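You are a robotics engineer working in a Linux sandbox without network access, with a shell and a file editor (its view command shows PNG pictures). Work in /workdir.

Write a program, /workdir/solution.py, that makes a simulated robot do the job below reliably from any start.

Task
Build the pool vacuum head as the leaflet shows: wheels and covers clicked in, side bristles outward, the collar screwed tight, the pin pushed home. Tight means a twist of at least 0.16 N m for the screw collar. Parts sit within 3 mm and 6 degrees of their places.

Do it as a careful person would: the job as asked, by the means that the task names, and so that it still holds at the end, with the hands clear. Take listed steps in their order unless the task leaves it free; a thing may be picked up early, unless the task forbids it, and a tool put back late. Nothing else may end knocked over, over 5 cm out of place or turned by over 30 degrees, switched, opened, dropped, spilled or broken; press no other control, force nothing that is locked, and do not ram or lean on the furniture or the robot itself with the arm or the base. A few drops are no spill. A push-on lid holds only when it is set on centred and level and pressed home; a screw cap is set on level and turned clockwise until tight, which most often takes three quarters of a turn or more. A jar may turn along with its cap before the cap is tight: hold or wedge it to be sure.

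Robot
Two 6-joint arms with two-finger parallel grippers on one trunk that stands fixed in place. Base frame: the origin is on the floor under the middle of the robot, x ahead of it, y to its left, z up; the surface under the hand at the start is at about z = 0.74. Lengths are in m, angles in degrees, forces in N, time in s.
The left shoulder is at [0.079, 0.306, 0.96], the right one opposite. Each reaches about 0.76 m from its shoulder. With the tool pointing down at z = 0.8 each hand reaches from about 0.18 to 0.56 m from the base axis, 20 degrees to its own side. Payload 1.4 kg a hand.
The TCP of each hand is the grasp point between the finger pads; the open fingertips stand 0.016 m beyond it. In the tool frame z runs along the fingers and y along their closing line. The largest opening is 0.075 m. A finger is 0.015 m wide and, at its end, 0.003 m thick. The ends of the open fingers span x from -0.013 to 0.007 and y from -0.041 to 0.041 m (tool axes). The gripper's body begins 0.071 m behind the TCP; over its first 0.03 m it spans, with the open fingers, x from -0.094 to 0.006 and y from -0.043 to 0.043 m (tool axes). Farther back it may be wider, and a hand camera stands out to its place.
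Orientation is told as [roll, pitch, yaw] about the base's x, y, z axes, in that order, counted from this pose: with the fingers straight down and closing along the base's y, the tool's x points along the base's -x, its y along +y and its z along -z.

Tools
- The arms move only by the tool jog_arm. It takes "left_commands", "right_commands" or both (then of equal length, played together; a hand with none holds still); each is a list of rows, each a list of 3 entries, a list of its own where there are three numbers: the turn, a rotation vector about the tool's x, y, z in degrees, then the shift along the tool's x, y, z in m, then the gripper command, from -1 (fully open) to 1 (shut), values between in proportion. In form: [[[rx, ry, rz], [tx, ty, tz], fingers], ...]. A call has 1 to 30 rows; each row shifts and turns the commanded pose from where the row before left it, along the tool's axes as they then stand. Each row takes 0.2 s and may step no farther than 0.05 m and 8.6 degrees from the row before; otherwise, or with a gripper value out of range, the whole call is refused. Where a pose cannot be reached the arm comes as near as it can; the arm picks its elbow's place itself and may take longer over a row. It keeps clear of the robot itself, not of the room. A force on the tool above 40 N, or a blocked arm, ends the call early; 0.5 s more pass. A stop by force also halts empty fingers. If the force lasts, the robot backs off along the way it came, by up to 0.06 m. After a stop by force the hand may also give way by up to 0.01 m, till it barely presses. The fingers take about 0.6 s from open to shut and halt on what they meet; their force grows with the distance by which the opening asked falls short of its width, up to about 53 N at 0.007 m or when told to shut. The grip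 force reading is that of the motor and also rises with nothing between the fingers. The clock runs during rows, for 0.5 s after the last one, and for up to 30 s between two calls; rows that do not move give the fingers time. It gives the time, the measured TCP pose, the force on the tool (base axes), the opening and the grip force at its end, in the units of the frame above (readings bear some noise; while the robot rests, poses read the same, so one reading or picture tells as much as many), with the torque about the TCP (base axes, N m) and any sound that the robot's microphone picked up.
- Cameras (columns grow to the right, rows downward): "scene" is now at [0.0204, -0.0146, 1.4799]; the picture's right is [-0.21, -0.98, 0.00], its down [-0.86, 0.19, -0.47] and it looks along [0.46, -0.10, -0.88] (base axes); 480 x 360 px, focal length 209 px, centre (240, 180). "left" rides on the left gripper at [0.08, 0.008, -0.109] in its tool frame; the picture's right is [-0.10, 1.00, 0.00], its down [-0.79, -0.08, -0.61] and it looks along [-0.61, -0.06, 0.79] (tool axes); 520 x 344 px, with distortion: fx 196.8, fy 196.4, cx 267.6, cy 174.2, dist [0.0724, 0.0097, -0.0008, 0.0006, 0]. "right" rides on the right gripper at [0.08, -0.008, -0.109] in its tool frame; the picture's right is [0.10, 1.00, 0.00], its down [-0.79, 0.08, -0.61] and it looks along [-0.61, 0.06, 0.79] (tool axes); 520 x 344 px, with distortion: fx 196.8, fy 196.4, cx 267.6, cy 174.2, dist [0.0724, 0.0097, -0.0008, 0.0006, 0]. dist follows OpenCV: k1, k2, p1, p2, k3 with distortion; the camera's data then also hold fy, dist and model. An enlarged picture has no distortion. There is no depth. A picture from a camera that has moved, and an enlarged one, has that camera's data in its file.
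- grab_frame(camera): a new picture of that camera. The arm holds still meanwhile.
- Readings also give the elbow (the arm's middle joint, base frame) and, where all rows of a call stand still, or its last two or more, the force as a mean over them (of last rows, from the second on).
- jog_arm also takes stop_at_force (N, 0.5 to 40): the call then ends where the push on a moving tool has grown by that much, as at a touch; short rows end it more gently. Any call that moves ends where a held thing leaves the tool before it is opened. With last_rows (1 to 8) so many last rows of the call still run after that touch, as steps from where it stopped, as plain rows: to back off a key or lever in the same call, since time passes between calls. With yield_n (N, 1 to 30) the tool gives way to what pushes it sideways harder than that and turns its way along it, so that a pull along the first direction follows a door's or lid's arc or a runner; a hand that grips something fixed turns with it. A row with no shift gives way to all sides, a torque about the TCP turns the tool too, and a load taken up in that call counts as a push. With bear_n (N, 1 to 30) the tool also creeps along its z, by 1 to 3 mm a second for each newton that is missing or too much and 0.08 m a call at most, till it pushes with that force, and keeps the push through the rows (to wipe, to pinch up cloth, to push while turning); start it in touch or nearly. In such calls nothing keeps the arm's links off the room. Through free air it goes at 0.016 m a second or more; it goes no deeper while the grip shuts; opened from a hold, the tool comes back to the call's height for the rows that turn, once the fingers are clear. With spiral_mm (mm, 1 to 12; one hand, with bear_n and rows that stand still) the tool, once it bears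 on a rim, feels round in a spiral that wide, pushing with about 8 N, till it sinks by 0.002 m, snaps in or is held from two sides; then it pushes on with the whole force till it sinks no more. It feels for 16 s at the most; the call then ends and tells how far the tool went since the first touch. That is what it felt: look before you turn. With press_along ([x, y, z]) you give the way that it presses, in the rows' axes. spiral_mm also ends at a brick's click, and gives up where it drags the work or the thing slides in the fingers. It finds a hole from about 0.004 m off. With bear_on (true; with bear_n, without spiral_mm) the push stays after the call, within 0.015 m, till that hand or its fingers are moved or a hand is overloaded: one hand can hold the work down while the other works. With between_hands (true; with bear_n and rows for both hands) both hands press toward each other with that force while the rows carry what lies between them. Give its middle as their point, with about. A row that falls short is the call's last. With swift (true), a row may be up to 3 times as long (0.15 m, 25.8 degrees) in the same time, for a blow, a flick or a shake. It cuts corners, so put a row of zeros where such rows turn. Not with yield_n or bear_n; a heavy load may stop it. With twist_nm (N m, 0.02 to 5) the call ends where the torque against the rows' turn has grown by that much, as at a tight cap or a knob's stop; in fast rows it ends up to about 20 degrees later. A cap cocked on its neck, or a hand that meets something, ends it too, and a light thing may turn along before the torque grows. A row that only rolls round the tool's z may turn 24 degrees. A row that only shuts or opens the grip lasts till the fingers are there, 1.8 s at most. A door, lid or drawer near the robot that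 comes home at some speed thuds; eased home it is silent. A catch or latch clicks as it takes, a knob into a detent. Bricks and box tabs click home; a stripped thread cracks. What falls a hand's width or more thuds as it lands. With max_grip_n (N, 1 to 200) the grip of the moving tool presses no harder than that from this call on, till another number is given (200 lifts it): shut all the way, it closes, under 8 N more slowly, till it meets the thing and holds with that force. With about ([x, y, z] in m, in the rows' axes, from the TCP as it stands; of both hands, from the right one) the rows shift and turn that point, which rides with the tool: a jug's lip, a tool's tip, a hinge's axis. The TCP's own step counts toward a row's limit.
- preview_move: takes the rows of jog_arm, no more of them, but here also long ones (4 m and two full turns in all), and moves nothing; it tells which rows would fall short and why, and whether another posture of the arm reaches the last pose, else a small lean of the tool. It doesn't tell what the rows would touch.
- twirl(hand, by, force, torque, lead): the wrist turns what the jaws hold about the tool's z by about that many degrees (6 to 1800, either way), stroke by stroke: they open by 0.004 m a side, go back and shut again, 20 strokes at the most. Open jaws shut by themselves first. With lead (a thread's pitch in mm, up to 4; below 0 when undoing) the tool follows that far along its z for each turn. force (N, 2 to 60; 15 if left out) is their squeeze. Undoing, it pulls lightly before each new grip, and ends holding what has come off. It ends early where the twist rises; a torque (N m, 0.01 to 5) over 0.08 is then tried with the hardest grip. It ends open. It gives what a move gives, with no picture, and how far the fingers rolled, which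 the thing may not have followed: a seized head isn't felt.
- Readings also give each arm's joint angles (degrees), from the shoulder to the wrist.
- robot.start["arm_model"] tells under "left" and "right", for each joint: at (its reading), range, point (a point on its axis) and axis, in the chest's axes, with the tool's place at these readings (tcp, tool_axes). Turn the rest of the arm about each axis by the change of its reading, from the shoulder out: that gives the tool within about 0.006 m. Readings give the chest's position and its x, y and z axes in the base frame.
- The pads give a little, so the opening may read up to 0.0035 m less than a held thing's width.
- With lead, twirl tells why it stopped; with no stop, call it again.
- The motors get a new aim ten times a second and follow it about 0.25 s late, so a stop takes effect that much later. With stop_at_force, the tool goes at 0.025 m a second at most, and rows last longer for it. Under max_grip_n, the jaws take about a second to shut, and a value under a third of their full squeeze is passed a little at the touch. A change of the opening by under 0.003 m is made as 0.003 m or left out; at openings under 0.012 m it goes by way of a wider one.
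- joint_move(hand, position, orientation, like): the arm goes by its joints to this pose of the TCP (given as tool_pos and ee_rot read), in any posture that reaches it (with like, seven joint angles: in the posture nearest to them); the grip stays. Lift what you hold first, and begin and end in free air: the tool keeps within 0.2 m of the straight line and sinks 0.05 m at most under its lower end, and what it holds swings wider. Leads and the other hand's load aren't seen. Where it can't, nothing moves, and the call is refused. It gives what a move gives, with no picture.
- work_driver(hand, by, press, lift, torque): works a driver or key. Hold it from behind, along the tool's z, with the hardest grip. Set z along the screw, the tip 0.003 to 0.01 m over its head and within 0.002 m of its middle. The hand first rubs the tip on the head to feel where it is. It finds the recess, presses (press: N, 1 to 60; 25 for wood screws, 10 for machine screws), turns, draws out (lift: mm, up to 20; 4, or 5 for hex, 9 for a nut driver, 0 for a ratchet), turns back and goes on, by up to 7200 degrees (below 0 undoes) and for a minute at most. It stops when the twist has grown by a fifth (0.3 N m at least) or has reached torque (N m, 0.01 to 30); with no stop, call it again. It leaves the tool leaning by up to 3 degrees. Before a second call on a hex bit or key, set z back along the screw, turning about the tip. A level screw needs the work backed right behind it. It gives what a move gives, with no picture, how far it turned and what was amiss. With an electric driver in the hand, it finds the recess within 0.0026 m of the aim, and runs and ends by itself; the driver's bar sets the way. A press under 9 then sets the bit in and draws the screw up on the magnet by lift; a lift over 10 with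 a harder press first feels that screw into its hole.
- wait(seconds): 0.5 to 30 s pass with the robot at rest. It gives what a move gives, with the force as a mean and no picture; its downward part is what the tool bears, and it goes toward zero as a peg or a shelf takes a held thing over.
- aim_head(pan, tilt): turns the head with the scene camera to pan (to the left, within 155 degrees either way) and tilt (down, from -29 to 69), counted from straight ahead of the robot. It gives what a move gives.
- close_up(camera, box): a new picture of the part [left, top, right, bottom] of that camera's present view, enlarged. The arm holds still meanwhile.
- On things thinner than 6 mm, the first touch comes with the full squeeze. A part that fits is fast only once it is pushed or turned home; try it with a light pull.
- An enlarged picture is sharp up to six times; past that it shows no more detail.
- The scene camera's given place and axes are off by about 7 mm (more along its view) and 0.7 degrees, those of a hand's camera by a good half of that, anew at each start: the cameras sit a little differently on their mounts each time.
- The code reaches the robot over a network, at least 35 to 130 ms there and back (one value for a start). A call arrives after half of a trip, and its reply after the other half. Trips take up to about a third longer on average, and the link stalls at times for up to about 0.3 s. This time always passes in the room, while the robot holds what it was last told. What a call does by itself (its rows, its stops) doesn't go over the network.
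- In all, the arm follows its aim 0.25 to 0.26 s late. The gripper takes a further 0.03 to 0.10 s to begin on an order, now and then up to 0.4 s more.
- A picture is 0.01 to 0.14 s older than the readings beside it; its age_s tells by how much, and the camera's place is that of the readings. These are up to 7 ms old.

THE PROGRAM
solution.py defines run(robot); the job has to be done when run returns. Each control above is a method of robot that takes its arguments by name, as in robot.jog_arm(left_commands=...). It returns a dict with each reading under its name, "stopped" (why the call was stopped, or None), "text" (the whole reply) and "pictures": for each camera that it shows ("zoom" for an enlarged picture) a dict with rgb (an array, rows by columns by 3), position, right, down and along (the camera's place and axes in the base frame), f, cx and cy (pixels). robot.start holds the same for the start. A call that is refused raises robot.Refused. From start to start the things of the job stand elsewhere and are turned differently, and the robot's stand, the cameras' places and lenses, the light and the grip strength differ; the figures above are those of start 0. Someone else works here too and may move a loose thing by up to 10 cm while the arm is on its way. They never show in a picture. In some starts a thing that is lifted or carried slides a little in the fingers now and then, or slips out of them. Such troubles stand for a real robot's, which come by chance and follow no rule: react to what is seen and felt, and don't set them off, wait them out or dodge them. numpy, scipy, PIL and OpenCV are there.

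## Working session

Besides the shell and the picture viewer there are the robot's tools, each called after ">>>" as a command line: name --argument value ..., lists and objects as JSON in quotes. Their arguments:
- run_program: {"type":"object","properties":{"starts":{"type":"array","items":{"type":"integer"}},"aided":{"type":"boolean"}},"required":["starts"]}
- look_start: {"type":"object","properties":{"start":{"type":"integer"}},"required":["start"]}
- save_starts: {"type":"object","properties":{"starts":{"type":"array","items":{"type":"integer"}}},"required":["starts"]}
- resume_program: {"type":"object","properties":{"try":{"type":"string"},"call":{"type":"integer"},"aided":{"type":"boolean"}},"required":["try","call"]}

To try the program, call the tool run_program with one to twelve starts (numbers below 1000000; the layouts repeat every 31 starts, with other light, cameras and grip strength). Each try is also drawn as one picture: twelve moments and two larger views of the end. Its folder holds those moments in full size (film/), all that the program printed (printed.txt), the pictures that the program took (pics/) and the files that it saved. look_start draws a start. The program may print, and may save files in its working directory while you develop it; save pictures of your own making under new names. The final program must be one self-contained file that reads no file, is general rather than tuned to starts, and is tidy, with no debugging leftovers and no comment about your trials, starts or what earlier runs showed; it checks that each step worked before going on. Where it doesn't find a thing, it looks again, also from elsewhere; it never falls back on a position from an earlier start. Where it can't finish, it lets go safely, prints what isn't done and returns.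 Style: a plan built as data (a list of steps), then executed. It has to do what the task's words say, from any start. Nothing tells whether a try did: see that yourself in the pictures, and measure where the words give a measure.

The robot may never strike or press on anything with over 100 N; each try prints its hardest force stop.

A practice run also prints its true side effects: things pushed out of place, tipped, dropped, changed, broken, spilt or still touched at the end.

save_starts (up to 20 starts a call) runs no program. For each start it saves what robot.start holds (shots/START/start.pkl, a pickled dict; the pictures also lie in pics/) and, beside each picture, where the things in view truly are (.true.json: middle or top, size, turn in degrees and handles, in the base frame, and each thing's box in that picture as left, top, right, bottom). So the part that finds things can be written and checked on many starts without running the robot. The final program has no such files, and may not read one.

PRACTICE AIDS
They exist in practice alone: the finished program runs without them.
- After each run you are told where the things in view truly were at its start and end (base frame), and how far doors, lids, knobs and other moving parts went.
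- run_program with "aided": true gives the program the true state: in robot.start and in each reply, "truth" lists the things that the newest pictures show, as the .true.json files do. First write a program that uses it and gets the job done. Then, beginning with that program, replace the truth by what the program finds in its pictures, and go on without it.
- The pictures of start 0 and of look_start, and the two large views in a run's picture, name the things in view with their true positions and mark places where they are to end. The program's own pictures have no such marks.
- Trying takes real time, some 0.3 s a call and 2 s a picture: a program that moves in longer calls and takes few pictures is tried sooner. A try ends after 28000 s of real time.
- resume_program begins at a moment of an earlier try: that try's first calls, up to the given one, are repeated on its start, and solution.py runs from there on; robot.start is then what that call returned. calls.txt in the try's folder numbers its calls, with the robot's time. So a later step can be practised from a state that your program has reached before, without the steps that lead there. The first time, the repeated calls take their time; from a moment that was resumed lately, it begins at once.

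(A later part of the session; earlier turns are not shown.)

```bash
cd /workdir; cat src/a_geometry.py src/b_models.py
```

```text
from contextlib import suppress
from dataclasses import dataclass, replace
from functools import lru_cache

import cv2
import numpy as np
from scipy.optimize import least_squares
from scipy.spatial import ConvexHull
from scipy.spatial.transform import Rotation
from scipy.special import ndtr

MM = 1e-3
DEG = np.pi / 180
TABLE = 0.74
UP = np.array([0.0, 0.0, 1.0])
DOWN = np.diag([-1.0, 1.0, -1.0])


# ---------------------------------------------------------------- geometry

def rot(v):
    """The rotation matrix of a rotation vector."""
    a = np.sqrt(v[0] ** 2 + v[1] ** 2 + v[2] ** 2) + 1e-12
    K = np.array([[0, -v[2], v[1]], [v[2], 0, -v[0]], [-v[1], v[0], 0]]) / a
    return np.eye(3) + np.sin(a) * K + (1 - np.cos(a)) * K @ K


def rx(a):
    return rot((a, 0, 0))


def ry(a):
    return rot((0, a, 0))


def rz(a):
    return rot((0, 0, a))


def rotvec(R):
    return Rotation.from_matrix(R).as_rotvec()


def angle(R):
    return np.arccos(np.clip((np.trace(R) - 1) / 2, -1, 1))


def turn_onto(a, b):
    """The least rotation that takes direction a to direction b."""
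    v = np.cross(a, b)
    return rot(unit(v) * np.arctan2(norm(v), np.dot(a, b)))


def norm(v):
    return float(np.linalg.norm(v))


def unit(v):
    return np.asarray(v) / (norm(v) + 1e-12)


def pose(p=(0, 0, 0), R=None):
    T = np.eye(4)
    T[:3, 3] = p
    if R is not None:
        T[:3, :3] = R
    return T


def inv(T):
    return pose(-T[:3, :3].T @ T[:3, 3], T[:3, :3].T)


def shifted(T, d):
    return pose(T[:3, 3] + d, T[:3, :3])


def turned(T, R):
    """The pose T turned about its own origin by R, given in the outer frame."""
    return pose(T[:3, 3], R @ T[:3, :3])


def apply(T, P):
    return P @ T[:3, :3].T + T[:3, 3]


def offset(A, B):
    """Shift and turn, in the outer frame, that take pose A to pose B."""
    return np.r_[B[:3, 3] - A[:3, 3], rotvec(B[:3, :3] @ A[:3, :3].T)]


def moved(T, x):
    return pose(T[:3, 3] + x[:3], rot(x[3:]) @ T[:3, :3])


def circle(n, start=0.0):
    a = (np.arange(n) + start) * 2 * np.pi / n
    return np.c_[np.cos(a), np.sin(a)]


def grid(*axes):
    return np.stack(np.meshgrid(*axes, indexing='ij'), -1).reshape(-1, len(axes))


AXES = {'z': np.eye(3), 'x': np.eye(3)[[2, 0, 1]], 'y': np.eye(3)[[1, 2, 0]]}


class Shape:
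    """Convex solids, which hide what is behind them, and the edges that a picture shows. Built in mm."""

    def __init__(self):
        self.corners, self.planes, self.lines, self.rims, self.barrels = [], [], [], [], []

    def solid(self, points):
        points = np.array(points, float) * MM
        planes = ConvexHull(points).equations
        self.corners.append(points)
        self.planes.append(planes[np.unique(planes.round(6), axis=0, return_index=True)[1]].astype(np.float32))

    def path(self, points):
        points = np.array(points, float) * MM
        self.lines += zip(points, points[1:])

    def loop(self, points):
        self.path([*points, points[0]])

    def prism(self, outline, axis, lo, hi, edges=True):
        a, b = (np.array([[u, v, w] for u, v in outline], float) @ AXES[axis].T for w in (lo, hi))
        self.solid(np.r_[a, b])
        if edges:
            self.loop(a)
            self.loop(b)
            self.lines += zip(a * MM, b * MM)

    def box(self, x, y, z, edges=True):
        self.prism([(x[0], y[0]), (x[1], y[0]), (x[1], y[1]), (x[0], y[1])], 'z', *z, edges)

    def rim(self, r, height, axis='z', at=(0, 0)):
        self.rims.append((AXES[axis], np.array([*at, height]) * MM, r * MM))

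    def drum(self, r, lo, hi, axis='z', at=(0, 0), rims=(0, 1), bore=0):
        """A cylinder, or a tube where a bore is given."""
        ring = circle(16)
        if bore:
            for a, b in zip(ring, np.roll(ring, 1, 0)):
                self.prism(np.array([a * r, b * r, b * bore * 1.02, a * bore * 1.02]) + at, axis, lo, hi, False)
        else:
            self.prism(ring * r + at, axis, lo, hi, False)
        for i in rims:
            self.rim(r, (lo, hi)[i], axis, at)
        self.barrels.append((AXES[axis], np.array(at) * MM, r * MM, lo * MM, hi * MM))

    def samples(self, eye, gap):
        """Points on the edges and on the outlines of round sides as seen from eye, and their tangents."""
        lines, points, tangents = list(self.lines), [], []
        for A, at, r, lo, hi in self.barrels:
            e = (eye @ A)[:2] - at
            for side in (-1, 1):
                a = np.arctan2(e[1], e[0]) + side * np.arccos(r / max(norm(e), r * 1.001))
                c = at + r * np.array([np.cos(a), np.sin(a)])
                lines.append((A @ [*c, lo], A @ [*c, hi]))
        a, b = np.array(lines).transpose(1, 0, 2)
        length = np.linalg.norm(b - a, axis=1)
        n = np.floor(length / gap + 0.37).astype(int)
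        i = np.repeat(np.arange(len(n)), n)
        t = (np.arange(n.sum()) - np.repeat(np.cumsum(n) - n, n) + 0.5) / n[i]
        points.append(a[i] + t[:, None] * (b - a)[i])
        tangents.append((b - a)[i] / length[i, None])
        for A, centre, r in self.rims:
            c = circle(max(6, int(2 * np.pi * r / gap)), 0.3)
            points.append((centre + r * c @ np.eye(3)[:2]) @ A.T)
            tangents.append(c @ [[0, 1, 0], [-1, 0, 0]] @ A.T)
        return np.vstack(points), np.vstack(tangents)

    def hides(self, P, eye, grow=-0.12 * MM):
        """Which of the points P a solid, grown by so much, hides from eye."""
        if not len(P) or not self.planes:
            return np.zeros(len(P), bool)
        E = np.vstack(self.planes) - np.float32([0, 0, 0, grow])
        first = np.cumsum([0] + [len(e) for e in self.planes[:-1]])
        a = E[:, :3] @ P.T.astype(np.float32) + E[:, 3:]
        b = (E[:, :3] @ eye.astype(np.float32) + E[:, 3])[:, None]
        t = a / np.where(a == b, np.float32(1e-9), a - b)
        enter = np.maximum.reduceat(np.where(a > 0, np.where(b > 0, 9, t), 0), first)
        leave = np.minimum.reduceat(np.where(b > 0, t, 1), first)
        return (enter < leave).any(0)


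# ---------------------------------------------------------------- the things, in mm

PLATE = 16 * MM
SIGNS = (-1, 1)
CORNERS = [(1, 1), (1, -1), (-1, 1), (-1, -1)]


def oblong(x, y, half_x, half_y, z):
    return [(x + a * half_x, y + b * half_y, z) for a, b in ((-1, -1), (1, -1), (1, 1), (-1, 1))]


def wall(shape, axis, inner, side, span, thick, high, bevel):
    """A wall along an axis, from `inner` outward to that side, with a lead-in on its inner top edge."""
    outer = inner + side * thick
    section = [(inner, 0), (outer, 0), (outer, high), (inner + side * bevel, high), (inner, high - 1.5 * bevel)]
    shape.prism(section if axis == 'x' else [(v, u) for u, v in section], axis, *span)


def plate_shape():
    s = Shape()
    s.loop(oblong(0, 0, 75, 180, 0))
    s.box((-75, 75), (-180, 180), (-5.6, 0), False)
    for a, b in CORNERS:
        s.loop(oblong(36 * a, 134 * b, 21.5, 8.5, 0))
    return s


def deck_shape():
    s = plate_shape()
    s.loop(oblong(0, 0, 75, 180, -5.6))
    for a, b in CORNERS:
        x, slot, frame = 36 * a, 134 * b, 77 * b
        for c in SIGNS:
            wall(s, 'x', slot + 17.2 * c, c, (x - 8.05, x + 8.05), 4.25, 10.6, 1.6)
            for d in SIGNS:
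                wall(s, 'y', x + 3.8 * d, d, (slot + 8.9 * c, slot + 17.4 * c), 4.25, 10.6, 1.6)
            wall(s, 'x', frame + 27.4 * c, c, (x - 18.7, x + 18.7), 3.3, 5, 1.3)
            wall(s, 'y', x + 15.4 * c, c, (frame - 27.4, frame + 27.4), 3.3, 5, 1.3)
    for c in SIGNS:
        s.box((-22, 22), (169 * c - 1.95, 169 * c + 1.95), (0, 17.2))
        s.box((54 + 11.67 * c, 54 + 14.17 * c), (-12.3, 12.3), (0, 15.6))
        s.rim(4.4, 5.9 * c, 'y', (34.2, 54))
    s.box((43.2, 64.8), (-5.9, 5.9), (0, 43.85))
    s.box((48.4, 59.6), (18.7, 22.25), (0, 39.65))
    s.drum(21.85, 0, 16, rims=(0,))
    s.drum(22.1, 16, 29.7, rims=(1,))
    s.drum(21.85, 29.7, 32.6, rims=(1,))
    s.drum(16.45, 32.6, 45.5)
    s.prism(circle(16) * 15.3, 'z', 45.5, 47.1, False)
    s.rim(15.3, 47.1)
    s.rim(13.3, 47.1)
    return s


def wheel_shape():
    s = Shape()
    s.drum(20, -5.85, 5.85, 'y')
    s.prism(circle(16) * 18.8, 'y', -7.06, 7.06, False)
    s.drum(3.5, -17.4, 17.4, 'y')
    for c in SIGNS:
        s.rim(15.9, 7.06 * c, 'y')
        s.rim(18.8, 7.06 * c, 'y')
    return s


def block_shape(x, y, z):
    s = Shape()
    s.box((-x, x), (-y, y), (-z, z))
    return s


def weight_shape():
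    s = block_shape(14.8, 26.8, 8.45)
    for c in SIGNS:
        s.path([(4.8 * c, -10, 8.45), (4.8 * c, 10, 8.45)])
    return s


def brush_shape():
    s = block_shape(28.5, 8.33, 11.84)
    s.box((-25.55, 25.55), (8.33, 21.2), (-8.5, 1.5))
    return s


def ring_shape():
    s = Shape()
    s.drum(21.5, -1.8, 1.8, bore=16.93)
    for c in SIGNS:
        s.rim(16.93, 1.8 * c)
    return s


def swivel_shape():
    s = Shape()
    s.drum(21.3, -29, -27)
    s.drum(19.2, -27, 27, rims=(0,))
    s.prism(circle(16) * 18.3, 'z', 27, 29, False)
    s.rim(18.3, 29)
    s.rim(15.9, 29)
    return s


def collar_shape():
    s = Shape()
    s.drum(27.5, -11.9, 11.9)
    s.rim(19.9, 11.9)
    return s


def fork_shape():
    s = Shape()
    s.drum(14, -8.5, 62)
    s.rim(11.3, 62)
    s.box((-10.8, 10.8), (-12.3, 12.3), (-16.7, -8.5))
    for c in SIGNS:
        s.box((-10.8, 10.8), (6.5 * c, 12.3 * c), (-62, -16.7))
        s.rim(4.35, 12.3 * c, 'y', (-27.7, 0))
    return s


def pin_shape():
    s = block_shape(7.6, 9.5, 7.6)
    s.drum(3.9, 9.5, 38, 'y', rims=(0,))
    s.rim(2.4, 39.5, 'y')
    return s


def stand_shape():
    s = Shape()
    s.box((-27, 27), (-27, 27), (0, 3))
    s.box((-30, 30), (-9, 9), (3, 14))
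    return s


def tray_shape():
    s = Shape()
    s.box((-135, 135), (-26, 26), (0, 3))
    for x in (-100, -33, 33, 100):
        s.box((x - 19, x + 19), (-11, 11), (3, 9))
    return s


def finger_shape(opening):
    """The fingers in the tool frame: their solids, and their outline as the hand's camera sees it."""
    s = Shape()
    knuckle = [(8.2, 0, -12.3), (8.2, 7.4, -12.3), (-29, 0, -12.3), (-29, 4, -12.3)]
    for c in SIGNS:
        def placed(points):
            return [(x, c * (opening / MM / 2 + thick), z) for x, thick, z in points]
        s.solid(placed([(7, 0, 16), (7.8, 2.6, 15.7), (-3.5, 0, 16), (-3.5, 2.6, 15.7), *knuckle]))
        s.solid(placed([(8.5, 22, -47.6), (8.5, 1, -66), (8.5, 22, -66), (-60, 2, -47), (-60, 12, -66), *knuckle]))
        s.path(placed([(-45.4, 2.1, -30), (-16.1, 0.1, 1.7), (-3.45, 0.1, 15.9), (7, 0.1, 16), (7.8, 2.58, 15.7),
                       (8.2, 7.42, -12.3), (8.5, 22, -47.6)]))
    return s


def hand_shape(opening):
    s = finger_shape(opening)
    s.box((-94, 8), (-47, 47), (-135, -66), False)
    return s


def spins(axis, degrees):
    return [rot(np.eye(3)['xyz'.index(axis)] * a * DEG) for a in degrees]


def seat(x, y, z, yaw=0):
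    return pose(np.array([x, y, z]) * MM, rz(yaw * DEG))


@dataclass
class Pinch:
    """A way to hold a part: the fingertips' place and the tool's axes in the part's frame."""
    tool: np.ndarray
    width: float
    cost: float
    fits: bool


def pinches(at, width, headings, leans=range(-30, 51, 10), cost=0.0, fits=True, frame=np.eye(3)):
    """Holds from above at that point, closing along the y of each heading; `fits` if they serve at the seat."""
    return [Pinch(pose(np.array(at) * MM, frame @ rz(h * DEG) @ ry(-a * DEG) @ DOWN) @ pose(-FINGERTIPS),
                  width * MM, cost, fits) for h in headings for a in leans]


@dataclass(eq=False)
class Kind:
    name: str
    shape: Shape
    tone: str
    period: int                                         # yaw after which it looks the same; 0 if round
    plain: float                                        # the rating at which a picture plainly shows it
    pinches: list = ()
    seats: list = ()                                    # its places in the deck's frame
    gates: tuple = ()                                   # narrows: mm before the seat, and the play to either side
    nose: float = 0                                     # mm from its origin to what leads through the gates
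    pushes: tuple = (6,)                                # N with which it is pushed home, in turn
    clicks: bool = False
    squeeze: float = 50
    same: list = (np.eye(3),)                           # turns that leave it as it is
    either: list = None                                 # those of them that the hand may have at the seat
    rests: list = (np.eye(3),)                          # the ways it can lie
    inward: tuple = (0, 0, -1)
    steady: int = 1                                     # how many of them it may be set down in
    floor: float = 0.0                                  # the height of what it lies on at first
    short: float = 0                                    # mm before the seat at which it is let go
    weight: float = 0.2
    aim: float = 1.5                                    # mm by which the fingers may miss their place on it
    farther: float = 0                                  # mm by which its rounded edges make it look farther away
    proud: float = 2.5                                  # mm by which it may stand before its seat when let go
    zoom: float = 2.2

    def top(self, T):
        return apply(T, np.vstack(self.shape.corners))[:, 2].max()

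    def bottom(self, T):
        return apply(T, np.vstack(self.shape.corners))[:, 2].min()

    def lying(self, R, x, y, floor=None):
        floor = self.floor if floor is None else floor
        return pose((x, y, TABLE + floor - (np.vstack(self.shape.corners) @ R[2]).min()), R)

    def settled(self, T):
        """The pose T, tilted to the nearest of the ways to lie."""
        up = T[2, :3]
        rests = [S @ R[2] for R in self.rests for S in self.same]
        return turned(T, turn_onto(T[:3, :3] @ max(rests, key=lambda rest: rest @ up), UP))

    def like(self, T, other):
        """Of the poses that look the same as T, the one turned most like the other."""
        twins = HALF if self.period == 180 and len(self.same) == 1 else self.same
        return pose(T[:3, 3], min((T[:3, :3] @ S for S in twins), key=lambda R: angle(R.T @ other[:3, :3])))

    def guesses(self, x, y, step=15):
        return [self.lying(rz(a * DEG) @ R, x, y) for i, R in enumerate(self.rests)
                for a in range(0, 360 if i else max(1, self.period), step)]


FINGERTIPS = np.array([1.5, 0, 11]) * MM
ROUND, HALF = spins('z', range(0, 360, 15)), spins('z', (0, 180))

DECK = Kind('deck', deck_shape(), 'blue', 360, 1.3, floor=PLATE - 5.6 * MM)
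DECK_PLATE = plate_shape()
TRAY = Kind('tray', tray_shape(), 'card', 180, 1.3)
STAND = Kind('stand', stand_shape(), 'card', 180, 1.1)
WHEEL = Kind('wheel', wheel_shape(), 'white', 180, 0.95,
             pinches((0, 0, 15), 14.1, [0]) + pinches((0, 0, 0), 40, [90], range(-90, 91, 10), 1, False),
             [seat(36 * a, 134 * b, 4.3) for a, b in CORNERS], [(26.3, 4, 1.8), (16.5, 4, 1.4), (10, 1.9, 1.4)],
             pushes=(10, 20), clicks=True, same=[S @ H for S in spins('y', range(0, 360, 15)) for H in HALF],
             either=HALF, rests=[np.eye(3), rx(56 * DEG)], farther=-1.2)
WEIGHT = Kind('weight', weight_shape(), 'grey', 180, 1.35,
              pinches((0, 0, 5.5), 29.6, [90]) + pinches((0, 0, 5.5), 53.6, [0], cost=1),
              [seat(36 * a, 77 * b, 8.45) for a, b in CORNERS], [(5, 1.4, 1.4)], 8.45, weight=2.2, same=HALF,
              farther=-1)
COVER = Kind('cover', block_shape(18.4, 30.5, 7.5), 'yellow', 180, 1.5,
             pinches((0, 0, 3.5), 36.8, [90]) + pinches((0, 0, 3.5), 61, [0], cost=1.5),
             [seat(36 * a, 77 * b, 12.5) for a, b in CORNERS], [(11.9, 0.55, 0.55)], 7.5, pushes=(10, 20), clicks=True,
             squeeze=40, same=HALF, farther=1.3)
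BRUSH = Kind('brush', brush_shape(), 'dark', 360, 1.45,
             pinches((0, 0, 4), 57, [90, 270]) + pinches((0, 0, 9.5), 16.7, [0, 180], cost=0.7),
             [seat(0, 169, 11.84), seat(0, -169, 11.84, 180)], [(20, 0.6, 1.2)], 11.84, pushes=(10, 18), farther=-1)
RING = Kind('ring', ring_shape(), 'red', 0, 1.4, pinches((0, 0, 3), 43, [0], range(-20, 41, 10)),
            [seat(0, 0, 34.4)], [(14.5, 1.3, 1.3)], 1.8, pushes=(), squeeze=10, same=ROUND, short=3.5, aim=0.8,
            floor=14 * MM)
SWIVEL = Kind('swivel', swivel_shape(), 'white', 0, 0.95, pinches((0, 0, 12), 38.4, [0]),
              [seat(0, 0, 65.2)], [(11, 1.3, 1.3)], 29, squeeze=30, same=ROUND)
COLLAR = Kind('collar', collar_shape(), 'dark', 0, 1.45, pinches((0, 0, 3), 55, [0], range(-10, 41, 10)),
              [seat(0, 0, 29.3)], [(77, 3, 3), (56, 1.4, 1.4)], pushes=(4,), squeeze=30, same=ROUND, short=4, proud=14)
FORK = Kind('fork', fork_shape(), 'white', 180, 0.85, pinches((0, 0, 30), 28, range(0, 360, 15)),
            [seat(54, 0, 62)], [(44, 4, 0.6), (15.6, 0.9, 0.6)], 62, zoom=1.7)
PIN = Kind('pin', pin_shape(), 'orange', 360, 1.4, pinches((0, -2, 2), 15.2, [90, 270], range(-50, 51, 10)),
           [seat(54, -21.8, 34.2)], [(30, 1.5, 1.5), (23.6, 1.5, 1.5)], 39.5, pushes=(), inward=(0, 1, 0), short=8,
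           proud=14)
PARTS = [WHEEL, WEIGHT, COVER, BRUSH, RING, SWIVEL, COLLAR, FORK, PIN]
```

```bash
cd /workdir; cat src/c_vision.py
```

```text
# ---------------------------------------------------------------- pictures

def ramp(v, lo, hi):
    return np.clip((v - lo) / (hi - lo), 0, 1)


def given_pose(shot):
    axes = np.array([shot['right'], shot['down'], shot['along']]).T
    return pose(shot['position'], Rotation.from_matrix(axes).as_matrix())


class Picture:
    """A picture without distortion, taken from pose T, of things about `distance` away."""

    def __init__(self, shot, T, distance):
        self.rgb, self.f, self.T, self.distance = shot['rgb'], shot['f'], T, distance
        self.centre = np.array([shot['cx'], shot['cy']]) - 0.5
        self.size = np.array(self.rgb.shape[1::-1])
        self.image = cv2.GaussianBlur(self.rgb.astype(np.float32), (0, 0), 0.7)
        self.maps = {}

    def pixels(self, C):
        return C[..., :2] / np.maximum(C[..., 2:], 1e-3) * self.f + self.centre

    def project(self, P):
        return self.pixels(apply(inv(self.T), P))

    def rays(self, u):
        return np.concatenate([(u - self.centre) / self.f, np.ones_like(u[..., :1])], -1) @ self.T[:3, :3].T

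    def on_plane(self, u, point, normal=UP):
        rays = self.rays(u)
        return self.T[:3, 3] + rays * (np.dot(point - self.T[:3, 3], normal) / (rays @ normal))[..., None]

    def ground(self, z):
        """For every pixel, the point at that height which it shows; far away where it looks over it."""
        rays = self.rays(np.dstack(np.meshgrid(*(np.arange(n, dtype=float) for n in self.size))))
        return self.T[:3, 3] + rays * ((z - self.T[2, 3]) / np.minimum(rays[..., 2:], -0.01))

    def scale(self, point):
        """Pixels to the metre at that point."""
        return self.f / max(0.08, self.T[:3, 2] @ (point - self.T[:3, 3]))

    def grain(self):
        """Two maps that tell the direction of edges: cosine and sine of twice its angle, faded where there is none."""
        if 'grain' not in self.maps:
            soft = cv2.GaussianBlur(np.sqrt(self.image + 4) * 16, (0, 0), 0.9)
            gx, gy = cv2.Sobel(soft, -1, 1, 0) / 8, cv2.Sobel(soft, -1, 0, 1) / 8
            xx, yy, xy = (gx * gx).sum(2), (gy * gy).sum(2), (gx * gy).sum(2)
            self.maps['grain'] = (xx - yy) / (xx + yy + 30), 2 * xy / (xx + yy + 30)
        return self.maps['grain']

    def tone(self, name):
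        """How well each pixel has the named colour (0 to 1), taking the table around it as a neutral grey."""
        if name not in self.maps:
            if 'relative' not in self.maps:
                small = cv2.resize(self.rgb, None, fx=0.125, fy=0.125, interpolation=cv2.INTER_AREA)
                plain = (np.ptp(small, axis=2) < 0.22 * small.max(2)) & (small.max(2) > 70)
                small[~plain] = np.median(small[plain], 0) if plain.any() else 150
                ground = cv2.medianBlur(small, min(99, int(0.008 * self.f / self.distance) * 2 + 1))
                ground = cv2.resize(cv2.blur(ground.astype(np.float32), (3, 3)), tuple(self.size))
                r, g, b = cv2.split(np.log(self.image + 10) - np.log(ground + 10))
                self.maps['relative'] = g, r - g, g - b
            self.maps[name] = TONES[name](*self.maps['relative']).astype(np.float32)
        return self.maps[name]

    def cover(self, shape, T):
        """The pixels that the shape's solids cover."""
        mask = np.zeros(self.rgb.shape[:2], np.uint8)
        for corners in shape.corners:
            u = np.clip(self.project(apply(T, corners)), -4000, 4000)
            cv2.fillConvexPoly(mask, cv2.convexHull(np.round(u * 16).astype(np.int32)), 1, shift=4)
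        return mask


def neutral(red, yellow):
    return ramp(np.hypot(red, yellow), 0.35, 0.2)


TONES = {
    'blue': lambda light, red, yellow: ramp(-red - yellow, 0.35, 0.7),
    'yellow': lambda light, red, yellow: ramp(yellow - red, 0.3, 0.55) * ramp(red, 0.6, 0.45),
    'orange': lambda light, red, yellow: ramp(red, 0.38, 0.55) * ramp(yellow - 0.5 * red, -0.1, 0.1),
    'red': lambda light, red, yellow: ramp(red, 0.5, 0.8) * ramp(yellow - 0.5 * red, 0.1, -0.1),
    'card': lambda light, red, yellow: ramp(red + yellow, 0.3, 0.5) * ramp(red, 0.6, 0.45) * ramp(yellow, 1.0, 0.8),
    'white': lambda light, red, yellow: ramp(light, 0.03, 0.25) * neutral(red, yellow),
    'grey': lambda light, red, yellow: ramp(-red - yellow, 0.025, 0.065) * neutral(red, yellow) * ramp(light, -1.4, -1),
    'dark': lambda light, red, yellow: ramp(-light - 2 * yellow, 0.3, 0.7) * ramp(red, 0.5, 0.3),
}


def visible(shape, T, pic, others=(), gap=5):
    """Edge points of the shape at T that the picture shows, gap pixels apart: points, pixels and normals there."""
    eye, M = apply(inv(T), pic.T[:3, 3]), inv(pic.T) @ T
    P, tangent = shape.samples(eye, gap / pic.scale(T[:3, 3]))
    C = apply(M, P)
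    u = pic.pixels(C)
    i = np.flatnonzero((C[:, 2] > 0.02) & (u > 3).all(1) & (u < pic.size - 4).all(1))
    for other, at in others:
        i = i[~other.hides(apply(inv(at) @ T, P[i]), apply(inv(at), pic.T[:3, 3]), 0.6 * MM)]
    i = i[~shape.hides(P[i], eye)]
    t = (pic.pixels(C[i] + 1e-4 * tangent[i] @ M[:3, :3].T) - u[i]) * C[i, 2:] / (1e-4 * pic.f)
    length = np.linalg.norm(t, axis=1)
    keep = length > 0.2
    return P[i[keep]], u[i[keep]], t[keep, ::-1] * [-1, 1] / length[keep, None]


def read(image, u):
    return image[tuple(np.clip(np.round(u).astype(int), 0, np.array(image.shape[1::-1]) - 1).T[::-1])]


def window_sum(image, u, weights, reach):
    """For every shift within reach, the weighted sum of the image at the shifted pixels u."""
    if not len(u):
        return np.zeros((2 * reach + 1, 2 * reach + 1), np.float32)
    u = np.round(u).astype(int)
    lo, hi = u.min(0), u.max(0) + 1
    kernel = np.zeros((hi - lo)[::-1], np.float32)
    np.add.at(kernel, tuple((u - lo).T[::-1]), weights)
    patch = cv2.warpAffine(image, np.float32([[1, 0, reach - lo[0]], [0, 1, reach - lo[1]]]),
                           tuple(hi - lo + 2 * reach), flags=cv2.INTER_NEAREST)
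    return cv2.matchTemplate(patch, kernel, cv2.TM_CCORR)


def likeness(shape, tone, T, pic, others=(), reach=0):
    """For every shift within reach: how well the shape's edges, and the colour step at its outline, suit the picture."""
    _, u, n = visible(shape, T, pic, others, 3)
    if len(u) < 8:
        return np.zeros((2, 2 * reach + 1, 2 * reach + 1))
    cos, sin = pic.grain()
    edges = (window_sum(cos, u, n[:, 0] ** 2 - n[:, 1] ** 2, reach) + window_sum(sin, u, 2 * n[:, 0] * n[:, 1], reach))
    mask = pic.cover(shape, T)
    inward = read(mask, u + 2 * n).astype(np.float32) - read(mask, u - 2 * n)
    colour = window_sum(pic.tone(tone), np.r_[u + 2 * n, u - 2 * n], np.r_[inward, -inward], reach)
    return np.array([edges / len(u), colour / max(8, abs(inward).sum())])


def search(shape, tone, guesses, pic, others, reach, normal=UP):
    """Slides each guessed pose by up to reach (m) in the plane of that normal; gives (score, pose), best first."""
    found = []
    for T in guesses:
        pixels = int(np.ceil(reach * pic.scale(T[:3, 3])))
        fall = np.linspace(-1, 1, 2 * pixels + 1) ** 2
        score = likeness(shape, tone, T, pic, others, pixels).sum(0) - 0.04 * (fall + fall[:, None])
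        shift = np.array(np.unravel_index(score.argmax(), score.shape)[::-1]) - pixels
        seen = visible(shape, T, pic, (), 12)[0]
        middle = apply(T, seen.mean(0)) if len(seen) else T[:3, 3]
        found.append((score.max(), shifted(T, pic.on_plane(pic.project(middle) + shift, middle, normal) - middle)))
    return sorted(found, key=lambda f: -f[0])


def edge_marks(image, u, n, reach):
    """The strongest steps of colour along the normals n: their offsets in pixels and their strengths."""
    along = np.arange(-reach - 2, reach + 3, dtype=np.float32)
    steps = []
    for side in (-1.5, 0, 1.5):
        xy = ((u + side * n[:, ::-1] * [1, -1])[:, None] + along[:, None] * n[:, None]).astype(np.float32)
        v = cv2.remap(image, xy, None, cv2.INTER_LINEAR, borderMode=cv2.BORDER_REPLICATE).reshape(*xy.shape[:2], -1)
        steps.append((v[:, 2:] - v[:, :-2]) * 4 / np.sqrt(v.mean(1, keepdims=True) + 4))
    m = np.linalg.norm(sum(steps) / 3, axis=2) - 0.5 * np.linalg.norm(steps[0] - steps[2], axis=2)
    a, b, c = m[:, :-2], m[:, 1:-1], m[:, 2:]
    peak = np.where((b > a) & (b >= c) & (b > 1.6), b, 0)
    place = along[2:-2] + np.clip(0.5 * (a - c) / np.minimum(a - 2 * b + c, -1e-6), -0.5, 0.5)
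    best = np.argsort(-peak * np.exp(-0.5 * (along[2:-2] / reach) ** 2), axis=1)[:, :4]
    return np.take_along_axis(place, best, 1), np.take_along_axis(peak, best, 1)


def choose_marks(residual, strength, sigma):
    """For each edge point the mark that suits it best: its residual and its weight."""
    weight = strength / (strength + 5) * np.exp(-0.5 * (residual / sigma) ** 2)
    best = weight.argmax(1)[:, None]
    return np.take_along_axis(residual, best, 1)[:, 0], np.take_along_axis(weight, best, 1)[:, 0]


def slopes(pic, T, P, n):
    """The pixels of the shape's points P, and how a shift and a turn of the shape move them along their normals."""
    arms = P @ T[:3, :3].T
    C = apply(inv(pic.T), arms + T[:3, 3])
    g = np.c_[n, -(n * C[:, :2]).sum(1) / C[:, 2]] * (pic.f / C[:, 2:]) @ pic.T[:3, :3].T
    return pic.pixels(C), np.c_[g, np.cross(arms, g)]


def belief(shift, turn, R=np.eye(3)):
    """The information matrix of a pose that is known to so many mm and degrees along and about the axes R."""
    A = np.kron(np.eye(2), R)
    return A @ np.diag(np.r_[np.ones(3) * shift * MM, np.ones(3) * turn * DEG] ** -2) @ A.T


class Outline:
    """The edges of a shape that some pictures show from about the pose T; with a tone, its silhouette in that tone."""

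    def __init__(self, shape, T, pics, others=(), tone=None, gap=5):
        self.views = []
        for pic in pics:
            P, u, n = visible(shape, T, pic, others, gap)
            if tone and len(P):
                mask = pic.cover(shape, T)
                outer = read(mask, u + 2 * n) != read(mask, u - 2 * n)
                P, n = P[outer], n[outer]
            if len(P):
                self.views.append((pic, pic.tone(tone) * 80 + 20 if tone else pic.image, P, n))

    def best(self, starts, info, step, margin, prior=None):
        """The best fit from these starts, and from hops of `step` mm as long as they better it by the margin."""
        best = (starts[0], -1.0)
        for _ in range(5):
            found = max((self.fit(T, info, (3, 1.5, 0.8), prior) for T in starts), key=lambda f: f[1])
            if found[1] < best[1] + margin:
                break
            best, starts = found, [shifted(found[0], d * step * MM) for d in np.r_[np.eye(3), -np.eye(3)]]
        return best

    def fit(self, T, info, reaches, prior=None):
        """Moves the shape till its edges lie on those of the pictures, which are sought within the reaches (mm)
        in turn. Gives the pose and how well it fits (0 to 1)."""
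        prior, quality = T if prior is None else prior, 0.0
        for reach in reaches if self.views else ():
            marks = []
            for pic, image, P, n in self.views:
                u, pixels = pic.project(apply(T, P)), max(2, round(reach * MM * pic.scale(apply(T, P.mean(0)))))
                marks.append((pic, P, u, n, pixels, *edge_marks(image, u, n, pixels)))
            for share in np.geomspace(0.6, 0.25, 5):
                H, b, weights = info.copy(), info @ offset(T, prior), []
                for pic, P, u, n, pixels, place, strength in marks:
                    now, J = slopes(pic, T, P, n)
                    sigma = max(0.7, share * pixels)
                    residual, weight = choose_marks(place - ((now - u) * n).sum(1)[:, None], strength, sigma)
                    k = weight / (2 * sigma) ** 2
                    H += (J.T * k) @ J
                    b += J.T @ (k * residual)
                    weights.append(weight)
                T = moved(T, np.linalg.solve(H, b))
            quality = np.concatenate(weights).sum() / max(30, sum(map(len, weights)))
        return T, float(quality)


def fit(shape, T, pics, info, others=(), reaches=(3, 1.2, 0.5), prior=None, tone=None):
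    """Fits the shape to the pictures, or to a tone in them; what it shows of itself is found anew halfway."""
    prior, half = T if prior is None else prior, (len(reaches) + 1) // 2
    for part in filter(None, (reaches[:half], reaches[half:])):
        T, quality = Outline(shape, T, pics, others, tone).fit(T, info, part, prior)
    return T, quality


def measure(shape, T, pics, info, others, prior=None):
    """Fits the shape to the pictures from about T, taking care not to settle on a neighbouring edge."""
    prior = T if prior is None else prior
    T = Outline(shape, T, pics, others).best([T], info, 2.5, 0.04, prior)[0]
    return fit(shape, T, pics, info, others, (1.2, 0.6), prior)


def blobs(pic, kind, free, count):
    """The pixels in the free part of the picture at which patches of the kind's tone stand out most."""
    size = (0.05 if kind is DECK else 0.008) * pic.f / pic.distance
    tone = pic.tone(kind.tone) + (0.7 * pic.tone('dark') if kind.tone == 'white' else 0)
    tone = cv2.medianBlur(tone, 5)
    if kind is not DECK:
        tone = cv2.morphologyEx(tone, cv2.MORPH_TOPHAT, np.ones((int(9 * size),) * 2))
    tone = cv2.GaussianBlur(tone * free, (0, 0), size)
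    rows, columns = np.nonzero((tone > 0.1) & (tone == cv2.dilate(tone, np.ones((int(size * 2) * 2 + 1,) * 2))))
    peaks = []
    for u in np.c_[columns, rows][np.argsort(-tone[rows, columns])].astype(float):
        if len(peaks) < count and all(norm(u - other) > 2.5 * size for other in peaks):
            peaks.append(u)
    return peaks


def rating(kind, T, quality, pic, others):
    """How plainly the picture shows the thing at T: by the fit, the edges, the outline's colour and the inside's."""
    edges, outline = likeness(kind.shape, kind.tone, T, pic, others).ravel()
    inside = pic.cover(kind.shape, T)
    return float(quality + edges + 0.5 * outline + 0.5 * cv2.mean(pic.tone(kind.tone), inside)[0])


def match(kind, guesses, pic, others, reach, tries=3):
    """The best poses of a thing that lies within reach of one of the guesses: (rating, pose), best first."""
    found = []
    for _, T in search(kind.shape, kind.tone, guesses, pic, others, reach)[:tries]:
        T, quality = fit(kind.shape, T, [pic], belief((6, 6, 2), (1, 1, 10)), others, (5, 3, 2))
        found.append((rating(kind, T, quality, pic, others), T))
    return sorted(found, key=lambda f: -f[0])


def share_seen(shape, T, pic, others):
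    """The share of the shape's edges that neither other things nor the picture's border cut off."""
    eye = apply(inv(T), pic.T[:3, 3])
    points = shape.samples(eye, 4 / pic.scale(T[:3, 3]))[0]
    return len(visible(shape, T, pic, others, 4)[0]) / max(1, (~shape.hides(points, eye)).sum())


def mosaic(robot):
    """The scene camera's view of the table, enlarged piece by piece and matched in brightness."""
    robot.aim_head(pan=0, tilt=60)
    whole = robot.grab_frame(camera='scene')['pictures']['scene']['rgb'].astype(np.float32)
    height, width = whole.shape[0] // 4, whole.shape[1] // 4
    shots, tiles = [], []
    for top, left in grid(np.arange(2) * height + whole.shape[0] * 5 // 18, np.arange(4) * width).tolist():
        shots.append(robot.close_up(camera='scene', box=[left, top, left + width, top + height])['pictures']['zoom'])
        small = cv2.resize(shots[-1]['rgb'], (width, height), interpolation=cv2.INTER_AREA)
        gain = np.median((whole[top:top + height, left:left + width] + 5) / (small + 5.0), (0, 1))
        tiles.append(np.clip(shots[-1]['rgb'] * gain, 0, 255).astype(np.uint8))
    shot = dict(shots[0], rgb=np.vstack([np.hstack(tiles[:4]), np.hstack(tiles[4:])]))
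    return Picture(shot, given_pose(shot), (shot['position'][2] - TABLE) * 1.15)
```

```bash
cd /workdir; cat src/d_arm.py
```

```text
# ---------------------------------------------------------------- the arms

JOINTS = [0, 1, 3, 4, 5, 6]
STIFFNESS = np.array([80.0, 80, 80, 10, 10, 10])
MIDDLE = np.array([30, 35, 80, 60, 90, 0]) * DEG
PARKED = np.array([-105, 0, 105, 70, 90, 0]) * DEG
PLAY = 0.18 * DEG                                       # of the turntable, to either side
WIDEST = 75 * MM


class Trouble(Exception):
    """Something did not go as it should; the step may be tried again."""


class Lost(Trouble):
    """A thing is not where it should be, on the table or in the hand."""


class Halted(Trouble):
    """The robot ended a move early."""


class Chain:
    """An arm's joints: a turntable, three hinges in one plane and a wrist whose two axes cross."""

    def __init__(self, model, chest):
        q = np.radians(model['at'])[JOINTS]
        points, axes = np.array(model['point'])[JOINTS] + chest, np.array(model['axis'])[JOINTS]
        self.limits = np.radians(model['range'])[JOINTS].T
        self.mirror = -np.sign(axes[0, 2])
        self.root = np.array([*points[0, :2], points[1, 2]])
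        wrist = points[4] + axes[4] * (axes[4] @ (points[5] - points[4]))
        links = np.diff([self.root, *points[1:4], wrist], axis=0) @ rz(-self.mirror * q[0])[:, ::2]
        self.stub, self.lengths = links[0, 0], np.hypot(*links[1:].T)
        self.bend = np.arctan2(*links[2]) - q[1] - q[2]
        self.tcp = np.array(model['tool_axes']) @ (np.array(model['tcp']) + chest - wrist)

    def spans(self, q, longer=0):
        """The three links as vectors in the arm's plane."""
        a = np.cumsum(q[1:4]) + [0, self.bend, 0]
        return np.array([np.sin(a), 0 * a, np.cos(a)]).T * (self.lengths + longer)[:, None]

    def levers(self, q):
        """How far out from each hinge the hand's weight hangs."""
        out = self.spans(q)[:, 0] * [1, 1, 1.7]
        return np.r_[0, np.cumsum(out[::-1])[::-1], 0, 0]

    def frames(self, q, longer=0):
        A = rz(-self.mirror * q[0])
        points = self.root + np.cumsum([[self.stub, 0, 0], *self.spans(q, longer)], axis=0) @ A.T
        B = A @ ry(q[1:4].sum() - np.pi)
        return points, A, B, B @ rx(self.mirror * (q[4] - np.pi / 2))

    def fk(self, q, longer=0):
        points, _, _, C = self.frames(q, longer)
        R = C @ rz(self.mirror * q[5]) @ DOWN
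        return pose(points[3] + R @ self.tcp, R)

    def jacobian(self, q, at=np.zeros(3)):
        """How the joints shift a point of the tool's frame, and turn the tool."""
        points, A, B, C = self.frames(q)
        axes = np.array([-self.mirror * UP, A[:, 1], A[:, 1], A[:, 1], self.mirror * B[:, 0], self.mirror * C[:, 2]])
        return np.hstack([np.cross(axes, apply(self.fk(q), at) - [self.root, *points, points[3]]), axes]).T

    def ik(self, T):
        """Joint angles for one pose or many; the elbow's is negative where the pose is out of reach."""
        x, y, z = np.moveaxis(T[..., :3, 3] - T[..., :3, :3] @ self.tcp - self.root, -1, 0)
        heading, M = np.arctan2(y, x), np.moveaxis(T[..., :3, :3] @ DOWN, (-1, -2), (1, 0))
        out, across = np.cos(heading) * M[0] + np.sin(heading) * M[1], np.cos(heading) * M[1] - np.sin(heading) * M[0]
        pitch = np.arctan2(out[2], M[2, 2]) + np.pi
        a, b, c = self.lengths
        r, z = np.hypot(x, y) - self.stub - c * np.sin(pitch), z - c * np.cos(pitch)
        cos = (r * r + z * z - a * a - b * b) / (2 * a * b)
        elbow = np.arccos(np.clip(cos, -1, 1))
        shoulder = np.arctan2(r, z) - np.arctan2(b * np.sin(elbow), a + b * np.cos(elbow))
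        return np.stack([-self.mirror * heading, shoulder, elbow - np.maximum(cos - 1, 0) - self.bend,
                         pitch - shoulder - elbow + self.bend,
                         np.pi / 2 - self.mirror * np.arcsin(np.clip(across[2], -1, 1)),
                         self.mirror * np.arctan2(across[0], across[1])], -1)

    def bounds(self):
        low, high = self.limits[0] + 2 * DEG, self.limits[1] - 2 * DEG
        low[2], low[4], high[4] = max(low[2], 15 * DEG - self.bend), max(low[4], 25 * DEG), min(high[4], 155 * DEG)
        return low, high

    def leeway(self, q):
        """How far the tightest joint is from its end."""
        low, high = self.bounds()
        return np.minimum(q - low, high - q).min(-1)


class Calibration:
    """Where the tool truly is for given joint readings, learnt from views of the deck."""
    SPREAD = np.repeat([3 * DEG, 0.02, 0.04, 4 * MM, 10 * MM, 1.5 * DEG, 4 * MM, 1.5 * DEG, 0.08 * DEG],
                       [6, 6, 6, 3, 3, 3, 3, 3, 1])

    def __init__(self, chain):
        self.chain, self.views = chain, []
        self.use(np.zeros(len(self.SPREAD)))

    def use(self, values):
        self.values, e = values, values * self.SPREAD
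        self.zero, self.scale, self.sag = e[:18].reshape(3, 6)
        self.longer = e[18:21]
        self.base = pose(self.chain.root + e[21:24], rot(e[24:27])) @ pose(-self.chain.root)
        self.tool = pose(e[27:30], rot(e[30:33]))
        self.play = (e[33] - PLAY) * np.eye(6)[0]

    def pose(self, q, strain=0):
        q = q + self.zero + self.scale * (q - MIDDLE) + self.play * strain + self.sag * self.chain.levers(q)
        return self.base @ self.chain.fk(q, self.longer) @ self.tool

    def rough_joints(self, T):
        q = self.chain.ik(inv(self.base) @ T @ inv(self.tool))
        return q - self.zero - self.scale * (q - MIDDLE) - self.sag * self.chain.levers(MIDDLE)

    def joints(self, T, strain=0):
        """The readings at which the tool is at T, or as near as the arm gets."""
        wanted = self.rough_joints(T)
        q = np.clip(wanted, *self.chain.bounds())
        for _ in range(4):
            q = np.clip(q + wanted - self.rough_joints(self.pose(q, strain)), *self.chain.bounds())
        return q

    def learn(self, q, strain, T):
        def misfit(values):
            self.use(values)
            misses = [offset(self.pose(q, strain), T) for q, strain, T in self.views]
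            return np.r_[(misses / np.repeat([0.6 * MM, 0.17 * DEG], 3)).ravel(), values]
        self.views.append((q, strain, T))
        self.use(least_squares(misfit, self.values, loss='soft_l1', f_scale=2.5, max_nfev=12, ftol=1e-3).x)


class Friction:
    """How far each joint's command must lead for it to come to rest at a place, learnt from every move."""
    YIELD = np.array([0.75, 0.75, 0.75, 0.36, 0.36, 0.36])
    STICKING = np.array([0.3, 0.9, 0.5, 0.45, 0.45, 0.3]) * DEG

    def __init__(self):
        self.terms = np.array([[0] * 6, [0.45, 1.9, 0.9, 1.3, 1.1, 1.0], [0] * 6, [0, 3, 1.5, 0, 0, 0]]).T * DEG
        self.spread = np.tile(np.diag(np.array([0.6, 0.4, 1.5, 1.5]) * DEG) ** 2, (6, 1, 1))
        self.sticking = np.array([self.STICKING] * 2)

    @staticmethod
    def features(way, levers):
        out = levers - [0, 0.4, 0.25, 0, 0, 0]
        return np.array([np.ones(6), way, out, way * out]).T

    def lead(self, way, levers):
        return (self.terms * self.features(way, levers)).sum(1)

    def learn(self, way, levers, lead):
        self.spread += np.diag(np.array([0.03, 0.02, 0.02, 0.02]) * DEG) ** 2
        for j, x in enumerate(self.features(way, levers)):
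            if way[j]:
                gain = self.spread[j] @ x / (x @ self.spread[j] @ x + (0.1 * DEG) ** 2)
                self.terms[j] += gain * np.clip(lead[j] - self.terms[j] @ x, -1.5 * DEG, 1.5 * DEG)
                self.spread[j] -= np.outer(gain, x @ self.spread[j])

    def kick(self, turns):
        """How far beyond its lead a command must go, for one row, to turn each joint by so much."""
        return np.sign(turns) * np.where(turns > 0, *self.sticking) + turns / self.YIELD

    def learn_kick(self, turns, got):
        short = np.clip(np.sign(turns) * (turns - got) / self.YIELD, -DEG, DEG)
        self.sticking += 0.25 * short * [turns > 0, turns < 0]
        self.sticking = np.clip(self.sticking, self.STICKING - 0.8 * DEG, self.STICKING + 0.8 * DEG)


class Arm:
    def __init__(self, robot, side):
        self.robot, self.side = robot, side
        self.chain = Chain(robot.start['arm_model'][side], np.array(robot.start['chest position']))
        self.calibration, self.friction = Calibration(self.chain), Friction()
        self.lens = robot.start['pictures'][side]
        self.sounds, self.fingers, self.load = '', -1.0, 0.0
        self.q, self.strain = np.zeros(6), 0.0          # strain: at which side of its play the turntable is
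        self.take(robot.start)
        self.aim = self.q
        self.mount = inv(self.chain.fk(self.q)) @ given_pose(self.lens)

    def take(self, reply):
        position, turn, self.opening = (reply[f'{self.side}_{key}'] for key in ('tool_pos', 'ee_rot', 'gripper_width'))
        q = self.chain.ik(pose(position, Rotation.from_euler('xyz', turn, degrees=True).as_matrix() @ DOWN))
        self.q, self.strain, self.reply = q, np.clip(self.strain + (q - self.q)[0] / PLAY, -1, 1), reply
        self.listen(reply)
        dev_reply(self, reply)  # DEV

    def listen(self, reply):
        self.sounds += str(reply.get('heard') or '')
        if reply.get('heard'): note('HEARD', reply['heard'])  # DEV

    @property
    def T(self):
        return self.calibration.pose(self.q, self.strain)

    def picture(self, around=None, zoom=2.2):
        """The camera's whole view, or the part around a point, enlarged."""
        camera, size = self.T @ self.mount, np.array(self.lens['rgb'].shape[1::-1])
        box, distance = [2, 0, size[0] - 2, size[1]], (camera[2, 3] - TABLE) / max(0.6, -camera[2, 2])
        if around is not None:
            point = apply(inv(camera), around)
            u = point[:2] / max(0.05, point[2])
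            u = u * (1 + self.lens['dist'][0] * (u @ u)) * self.lens['f'] + [self.lens['cx'], self.lens['cy']]
            corner = np.clip(u - size / zoom / 2, 0, size - size / zoom)
            box = np.r_[corner, corner + size / zoom]
        reply = self.robot.close_up(camera=self.side, box=[int(v) for v in box])
        self.listen(reply)
        return Picture(reply['pictures']['zoom'], camera, distance)

    def send(self, aims, **options):
        """Commands these joint angles, one a row."""
        rows, A = [], self.chain.fk(self.aim)
        for self.aim in np.clip(aims, self.chain.limits[0] + 0.005, self.chain.limits[1] - 0.005):
            B = self.chain.fk(self.aim)
            turn, shift = rotvec(A[:3, :3].T @ B[:3, :3]), (B - A)[:3, 3] @ A[:3, :3]
            n = int(max(norm(turn) / (8.4 * DEG), norm(shift) / 0.049)) + 1
            rows += [[list(turn / n / DEG), list(shift @ rot(turn * i / n) / n), self.fingers] for i in range(n)]
            A = B
        for i in range(0, len(rows), 30):
            self.take(self.robot.jog_arm(**{f'{self.side}_commands': rows[i:i + 30]}, **options))
            reason = self.reply['stopped'] or next((key for key in self.reply if 'out of reach' in key), None)
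            if reason:
                self.aim = self.q + self.lead(np.zeros(6), self.q)
                self.resume()
                raise Halted(reason)

    def sag(self, q):
        return self.chain.jacobian(q)[2] * self.load / STIFFNESS

    def lead(self, way, q):
        return self.friction.lead(way, self.chain.levers(q)) + self.sag(q)

    def follow(self, path, pace=4 * DEG, moving=None, learn=True, **options):
        """Goes through these joint angles, comes to rest at the last and slackens, so that no joint creeps on.
        Joints that hardly move are left alone."""
        path = np.vstack([self.q, path])
        along = np.r_[0, np.cumsum(abs(np.diff(path, axis=0)).max(1) + 1e-9)]
        left = np.cumsum(np.r_[0, np.minimum(pace, np.array([0.5, 1.2, 2.3]) * DEG), [pace] * int(along[-1] / pace)])
        stops = np.r_[0, along[-1] - left[left < along[-1]][::-1]]
        Q = np.array([np.interp(stops, along, joint) for joint in path.T]).T
        way, ways = np.zeros(6), []
        for i in range(len(Q) - 1):
            ahead = Q[min(i + 3, len(Q) - 1)] - Q[i]
            way = np.where(abs(ahead) > 0.15 * DEG, np.sign(ahead), np.where(way, way, np.sign(Q[-1] - Q[i])))
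            ways.append(way)
        moving = np.ptp(Q, axis=0) > 0.3 * DEG if moving is None else moving
        aims = [Q[0] + self.lead(0.8 * ways[0], Q[0])] + [q + self.lead(way, q) for q, way in zip(Q[1:], ways)]
        slack = np.where(moving, Q[-1], self.q) + self.lead(np.zeros(6), Q[-1])
        self.send([*np.where(moving, aims + aims[-1:] * 2, self.aim), slack], **options)
        way = way * (moving & (way * (self.q - Q[max(0, len(Q) - 5)]) > 0.7 * DEG) & learn)
        dev_move(self, path, way, aims[-1])  # DEV
        self.friction.learn(way, self.chain.levers(self.q), aims[-1] - self.q - self.sag(self.q))

    def line(self, T, pace=3 * DEG, learn=True):
        """Moves the tool straight to T."""
        start = self.T
        step = offset(start, T)
        n = int(max(norm(step[:3]) / 0.015, norm(step[3:]) / (5 * DEG))) + 1
        turns = self.calibration.joints(T, self.strain) - self.q
        moving = abs(turns) > 0.3 * DEG
        strain = np.sign(turns[0]) if moving[0] else self.strain
        path = [self.calibration.joints(moved(start, step * i / n), strain) for i in range(1, n + 1)]
        self.follow(np.where(moving, path, self.q), pace, moving, learn)

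    def corrections(self, T, at, joints):
        """The turns of these joints that bring a point of the tool to its place in T; with the last joint, the
        tool's heading too. Also how fast each joint moves the point."""
        now, rows = self.T, [0, 1, 2, 5][:len(joints)]
        lever = np.array([1, 1, 1, 0.04, 0.04, 0.04])
        J = (self.chain.jacobian(self.q, at) * lever[:, None])[rows]
        miss = (np.r_[apply(T, at) - apply(now, at), offset(now, T)[3:]] * lever)[rows]
        turns = np.zeros(6)
        turns[joints] = np.linalg.lstsq(J[:, joints], miss, rcond=0.02)[0]
        return turns, np.linalg.norm(J, axis=0)

    def nudge(self, turns):
        """Turns joints by small angles. A steady pull would make them jump, so they get a short kick."""
        if turns[:3].any():
            turns = turns * (np.arange(6) < 3)
        far = abs(turns) > np.array([0.3, 1.1, 1.1, 1.1, 1.1, 1.1]) * DEG
        if far.any():
            return self.follow(self.q + turns * far, 1.2 * DEG, far, learn=False)
        start = self.q
        slack, kick = (start + self.lead(way, start) for way in (np.zeros(6), np.sign(turns)))
        self.send([slack, kick + self.friction.kick(turns), slack, slack])
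        self.friction.learn_kick(turns, self.q - start)
        dev_kick(self, turns, start)  # DEV

    def trim(self, T, at, tolerance, joints=(1, 3, 4, 5), later=0):
        """Brings a point of the tool to its place in T, but for some turns that are left for later."""
        for _ in range(12):
            turns, levers = self.corrections(T, at, list(joints))
            off = abs(turns - later) * levers > tolerance
            if not off.any():
                break
            self.nudge((turns - later) * off)
        note('trim', _, (turns - later) * levers * 1e3)  # DEV

    def press(self, force, at, beyond=np.zeros(3), rows=6):
        """Pushes with that force (base axes) at a point of the tool, having gone on by `beyond`."""
        J = self.chain.jacobian(self.q, at)
        goal = self.q + np.linalg.solve(J, np.r_[beyond, 0, 0, 0])
        torque = J[:3].T @ force
        way = np.clip(torque / STIFFNESS / (2 * DEG), -1, 1) * [1, 1, 1, 0, 0, 0]
        self.send([*np.linspace(self.aim, goal + torque / STIFFNESS + self.lead(way, goal), rows + 1)[1:]])

    def relax(self, rows=3):
        self.send(np.linspace(self.aim, self.q + self.lead(np.zeros(6), self.q), rows + 1)[1:])

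    def rise(self, height):
        self.line(shifted(self.T, UP * height), learn=False)

    def prepare(self, width):
        """Has the fingers open that wide during the next move."""
        self.fingers = float(np.clip(1 - 2 * width / WIDEST, -1, 1))

    def open(self, width):
        self.prepare(width)
        self.send([self.aim] * 3)

    def shut(self, squeeze):
        self.fingers = 1.0
        self.send([self.aim] * 5, max_grip_n=squeeze)

    def resume(self):
        """Gives the robot the commanded pose anew, as rows only tell it changes."""
        T = self.chain.fk(self.aim)
        turn = Rotation.from_matrix(T[:3, :3] @ DOWN).as_euler('xyz', degrees=True)
        with suppress(self.robot.Refused):
            self.take(self.robot.joint_move(hand=self.side, position=list(T[:3, 3]), orientation=list(turn),
                                            like=list(np.insert(self.aim / DEG, 2, 0))))
```

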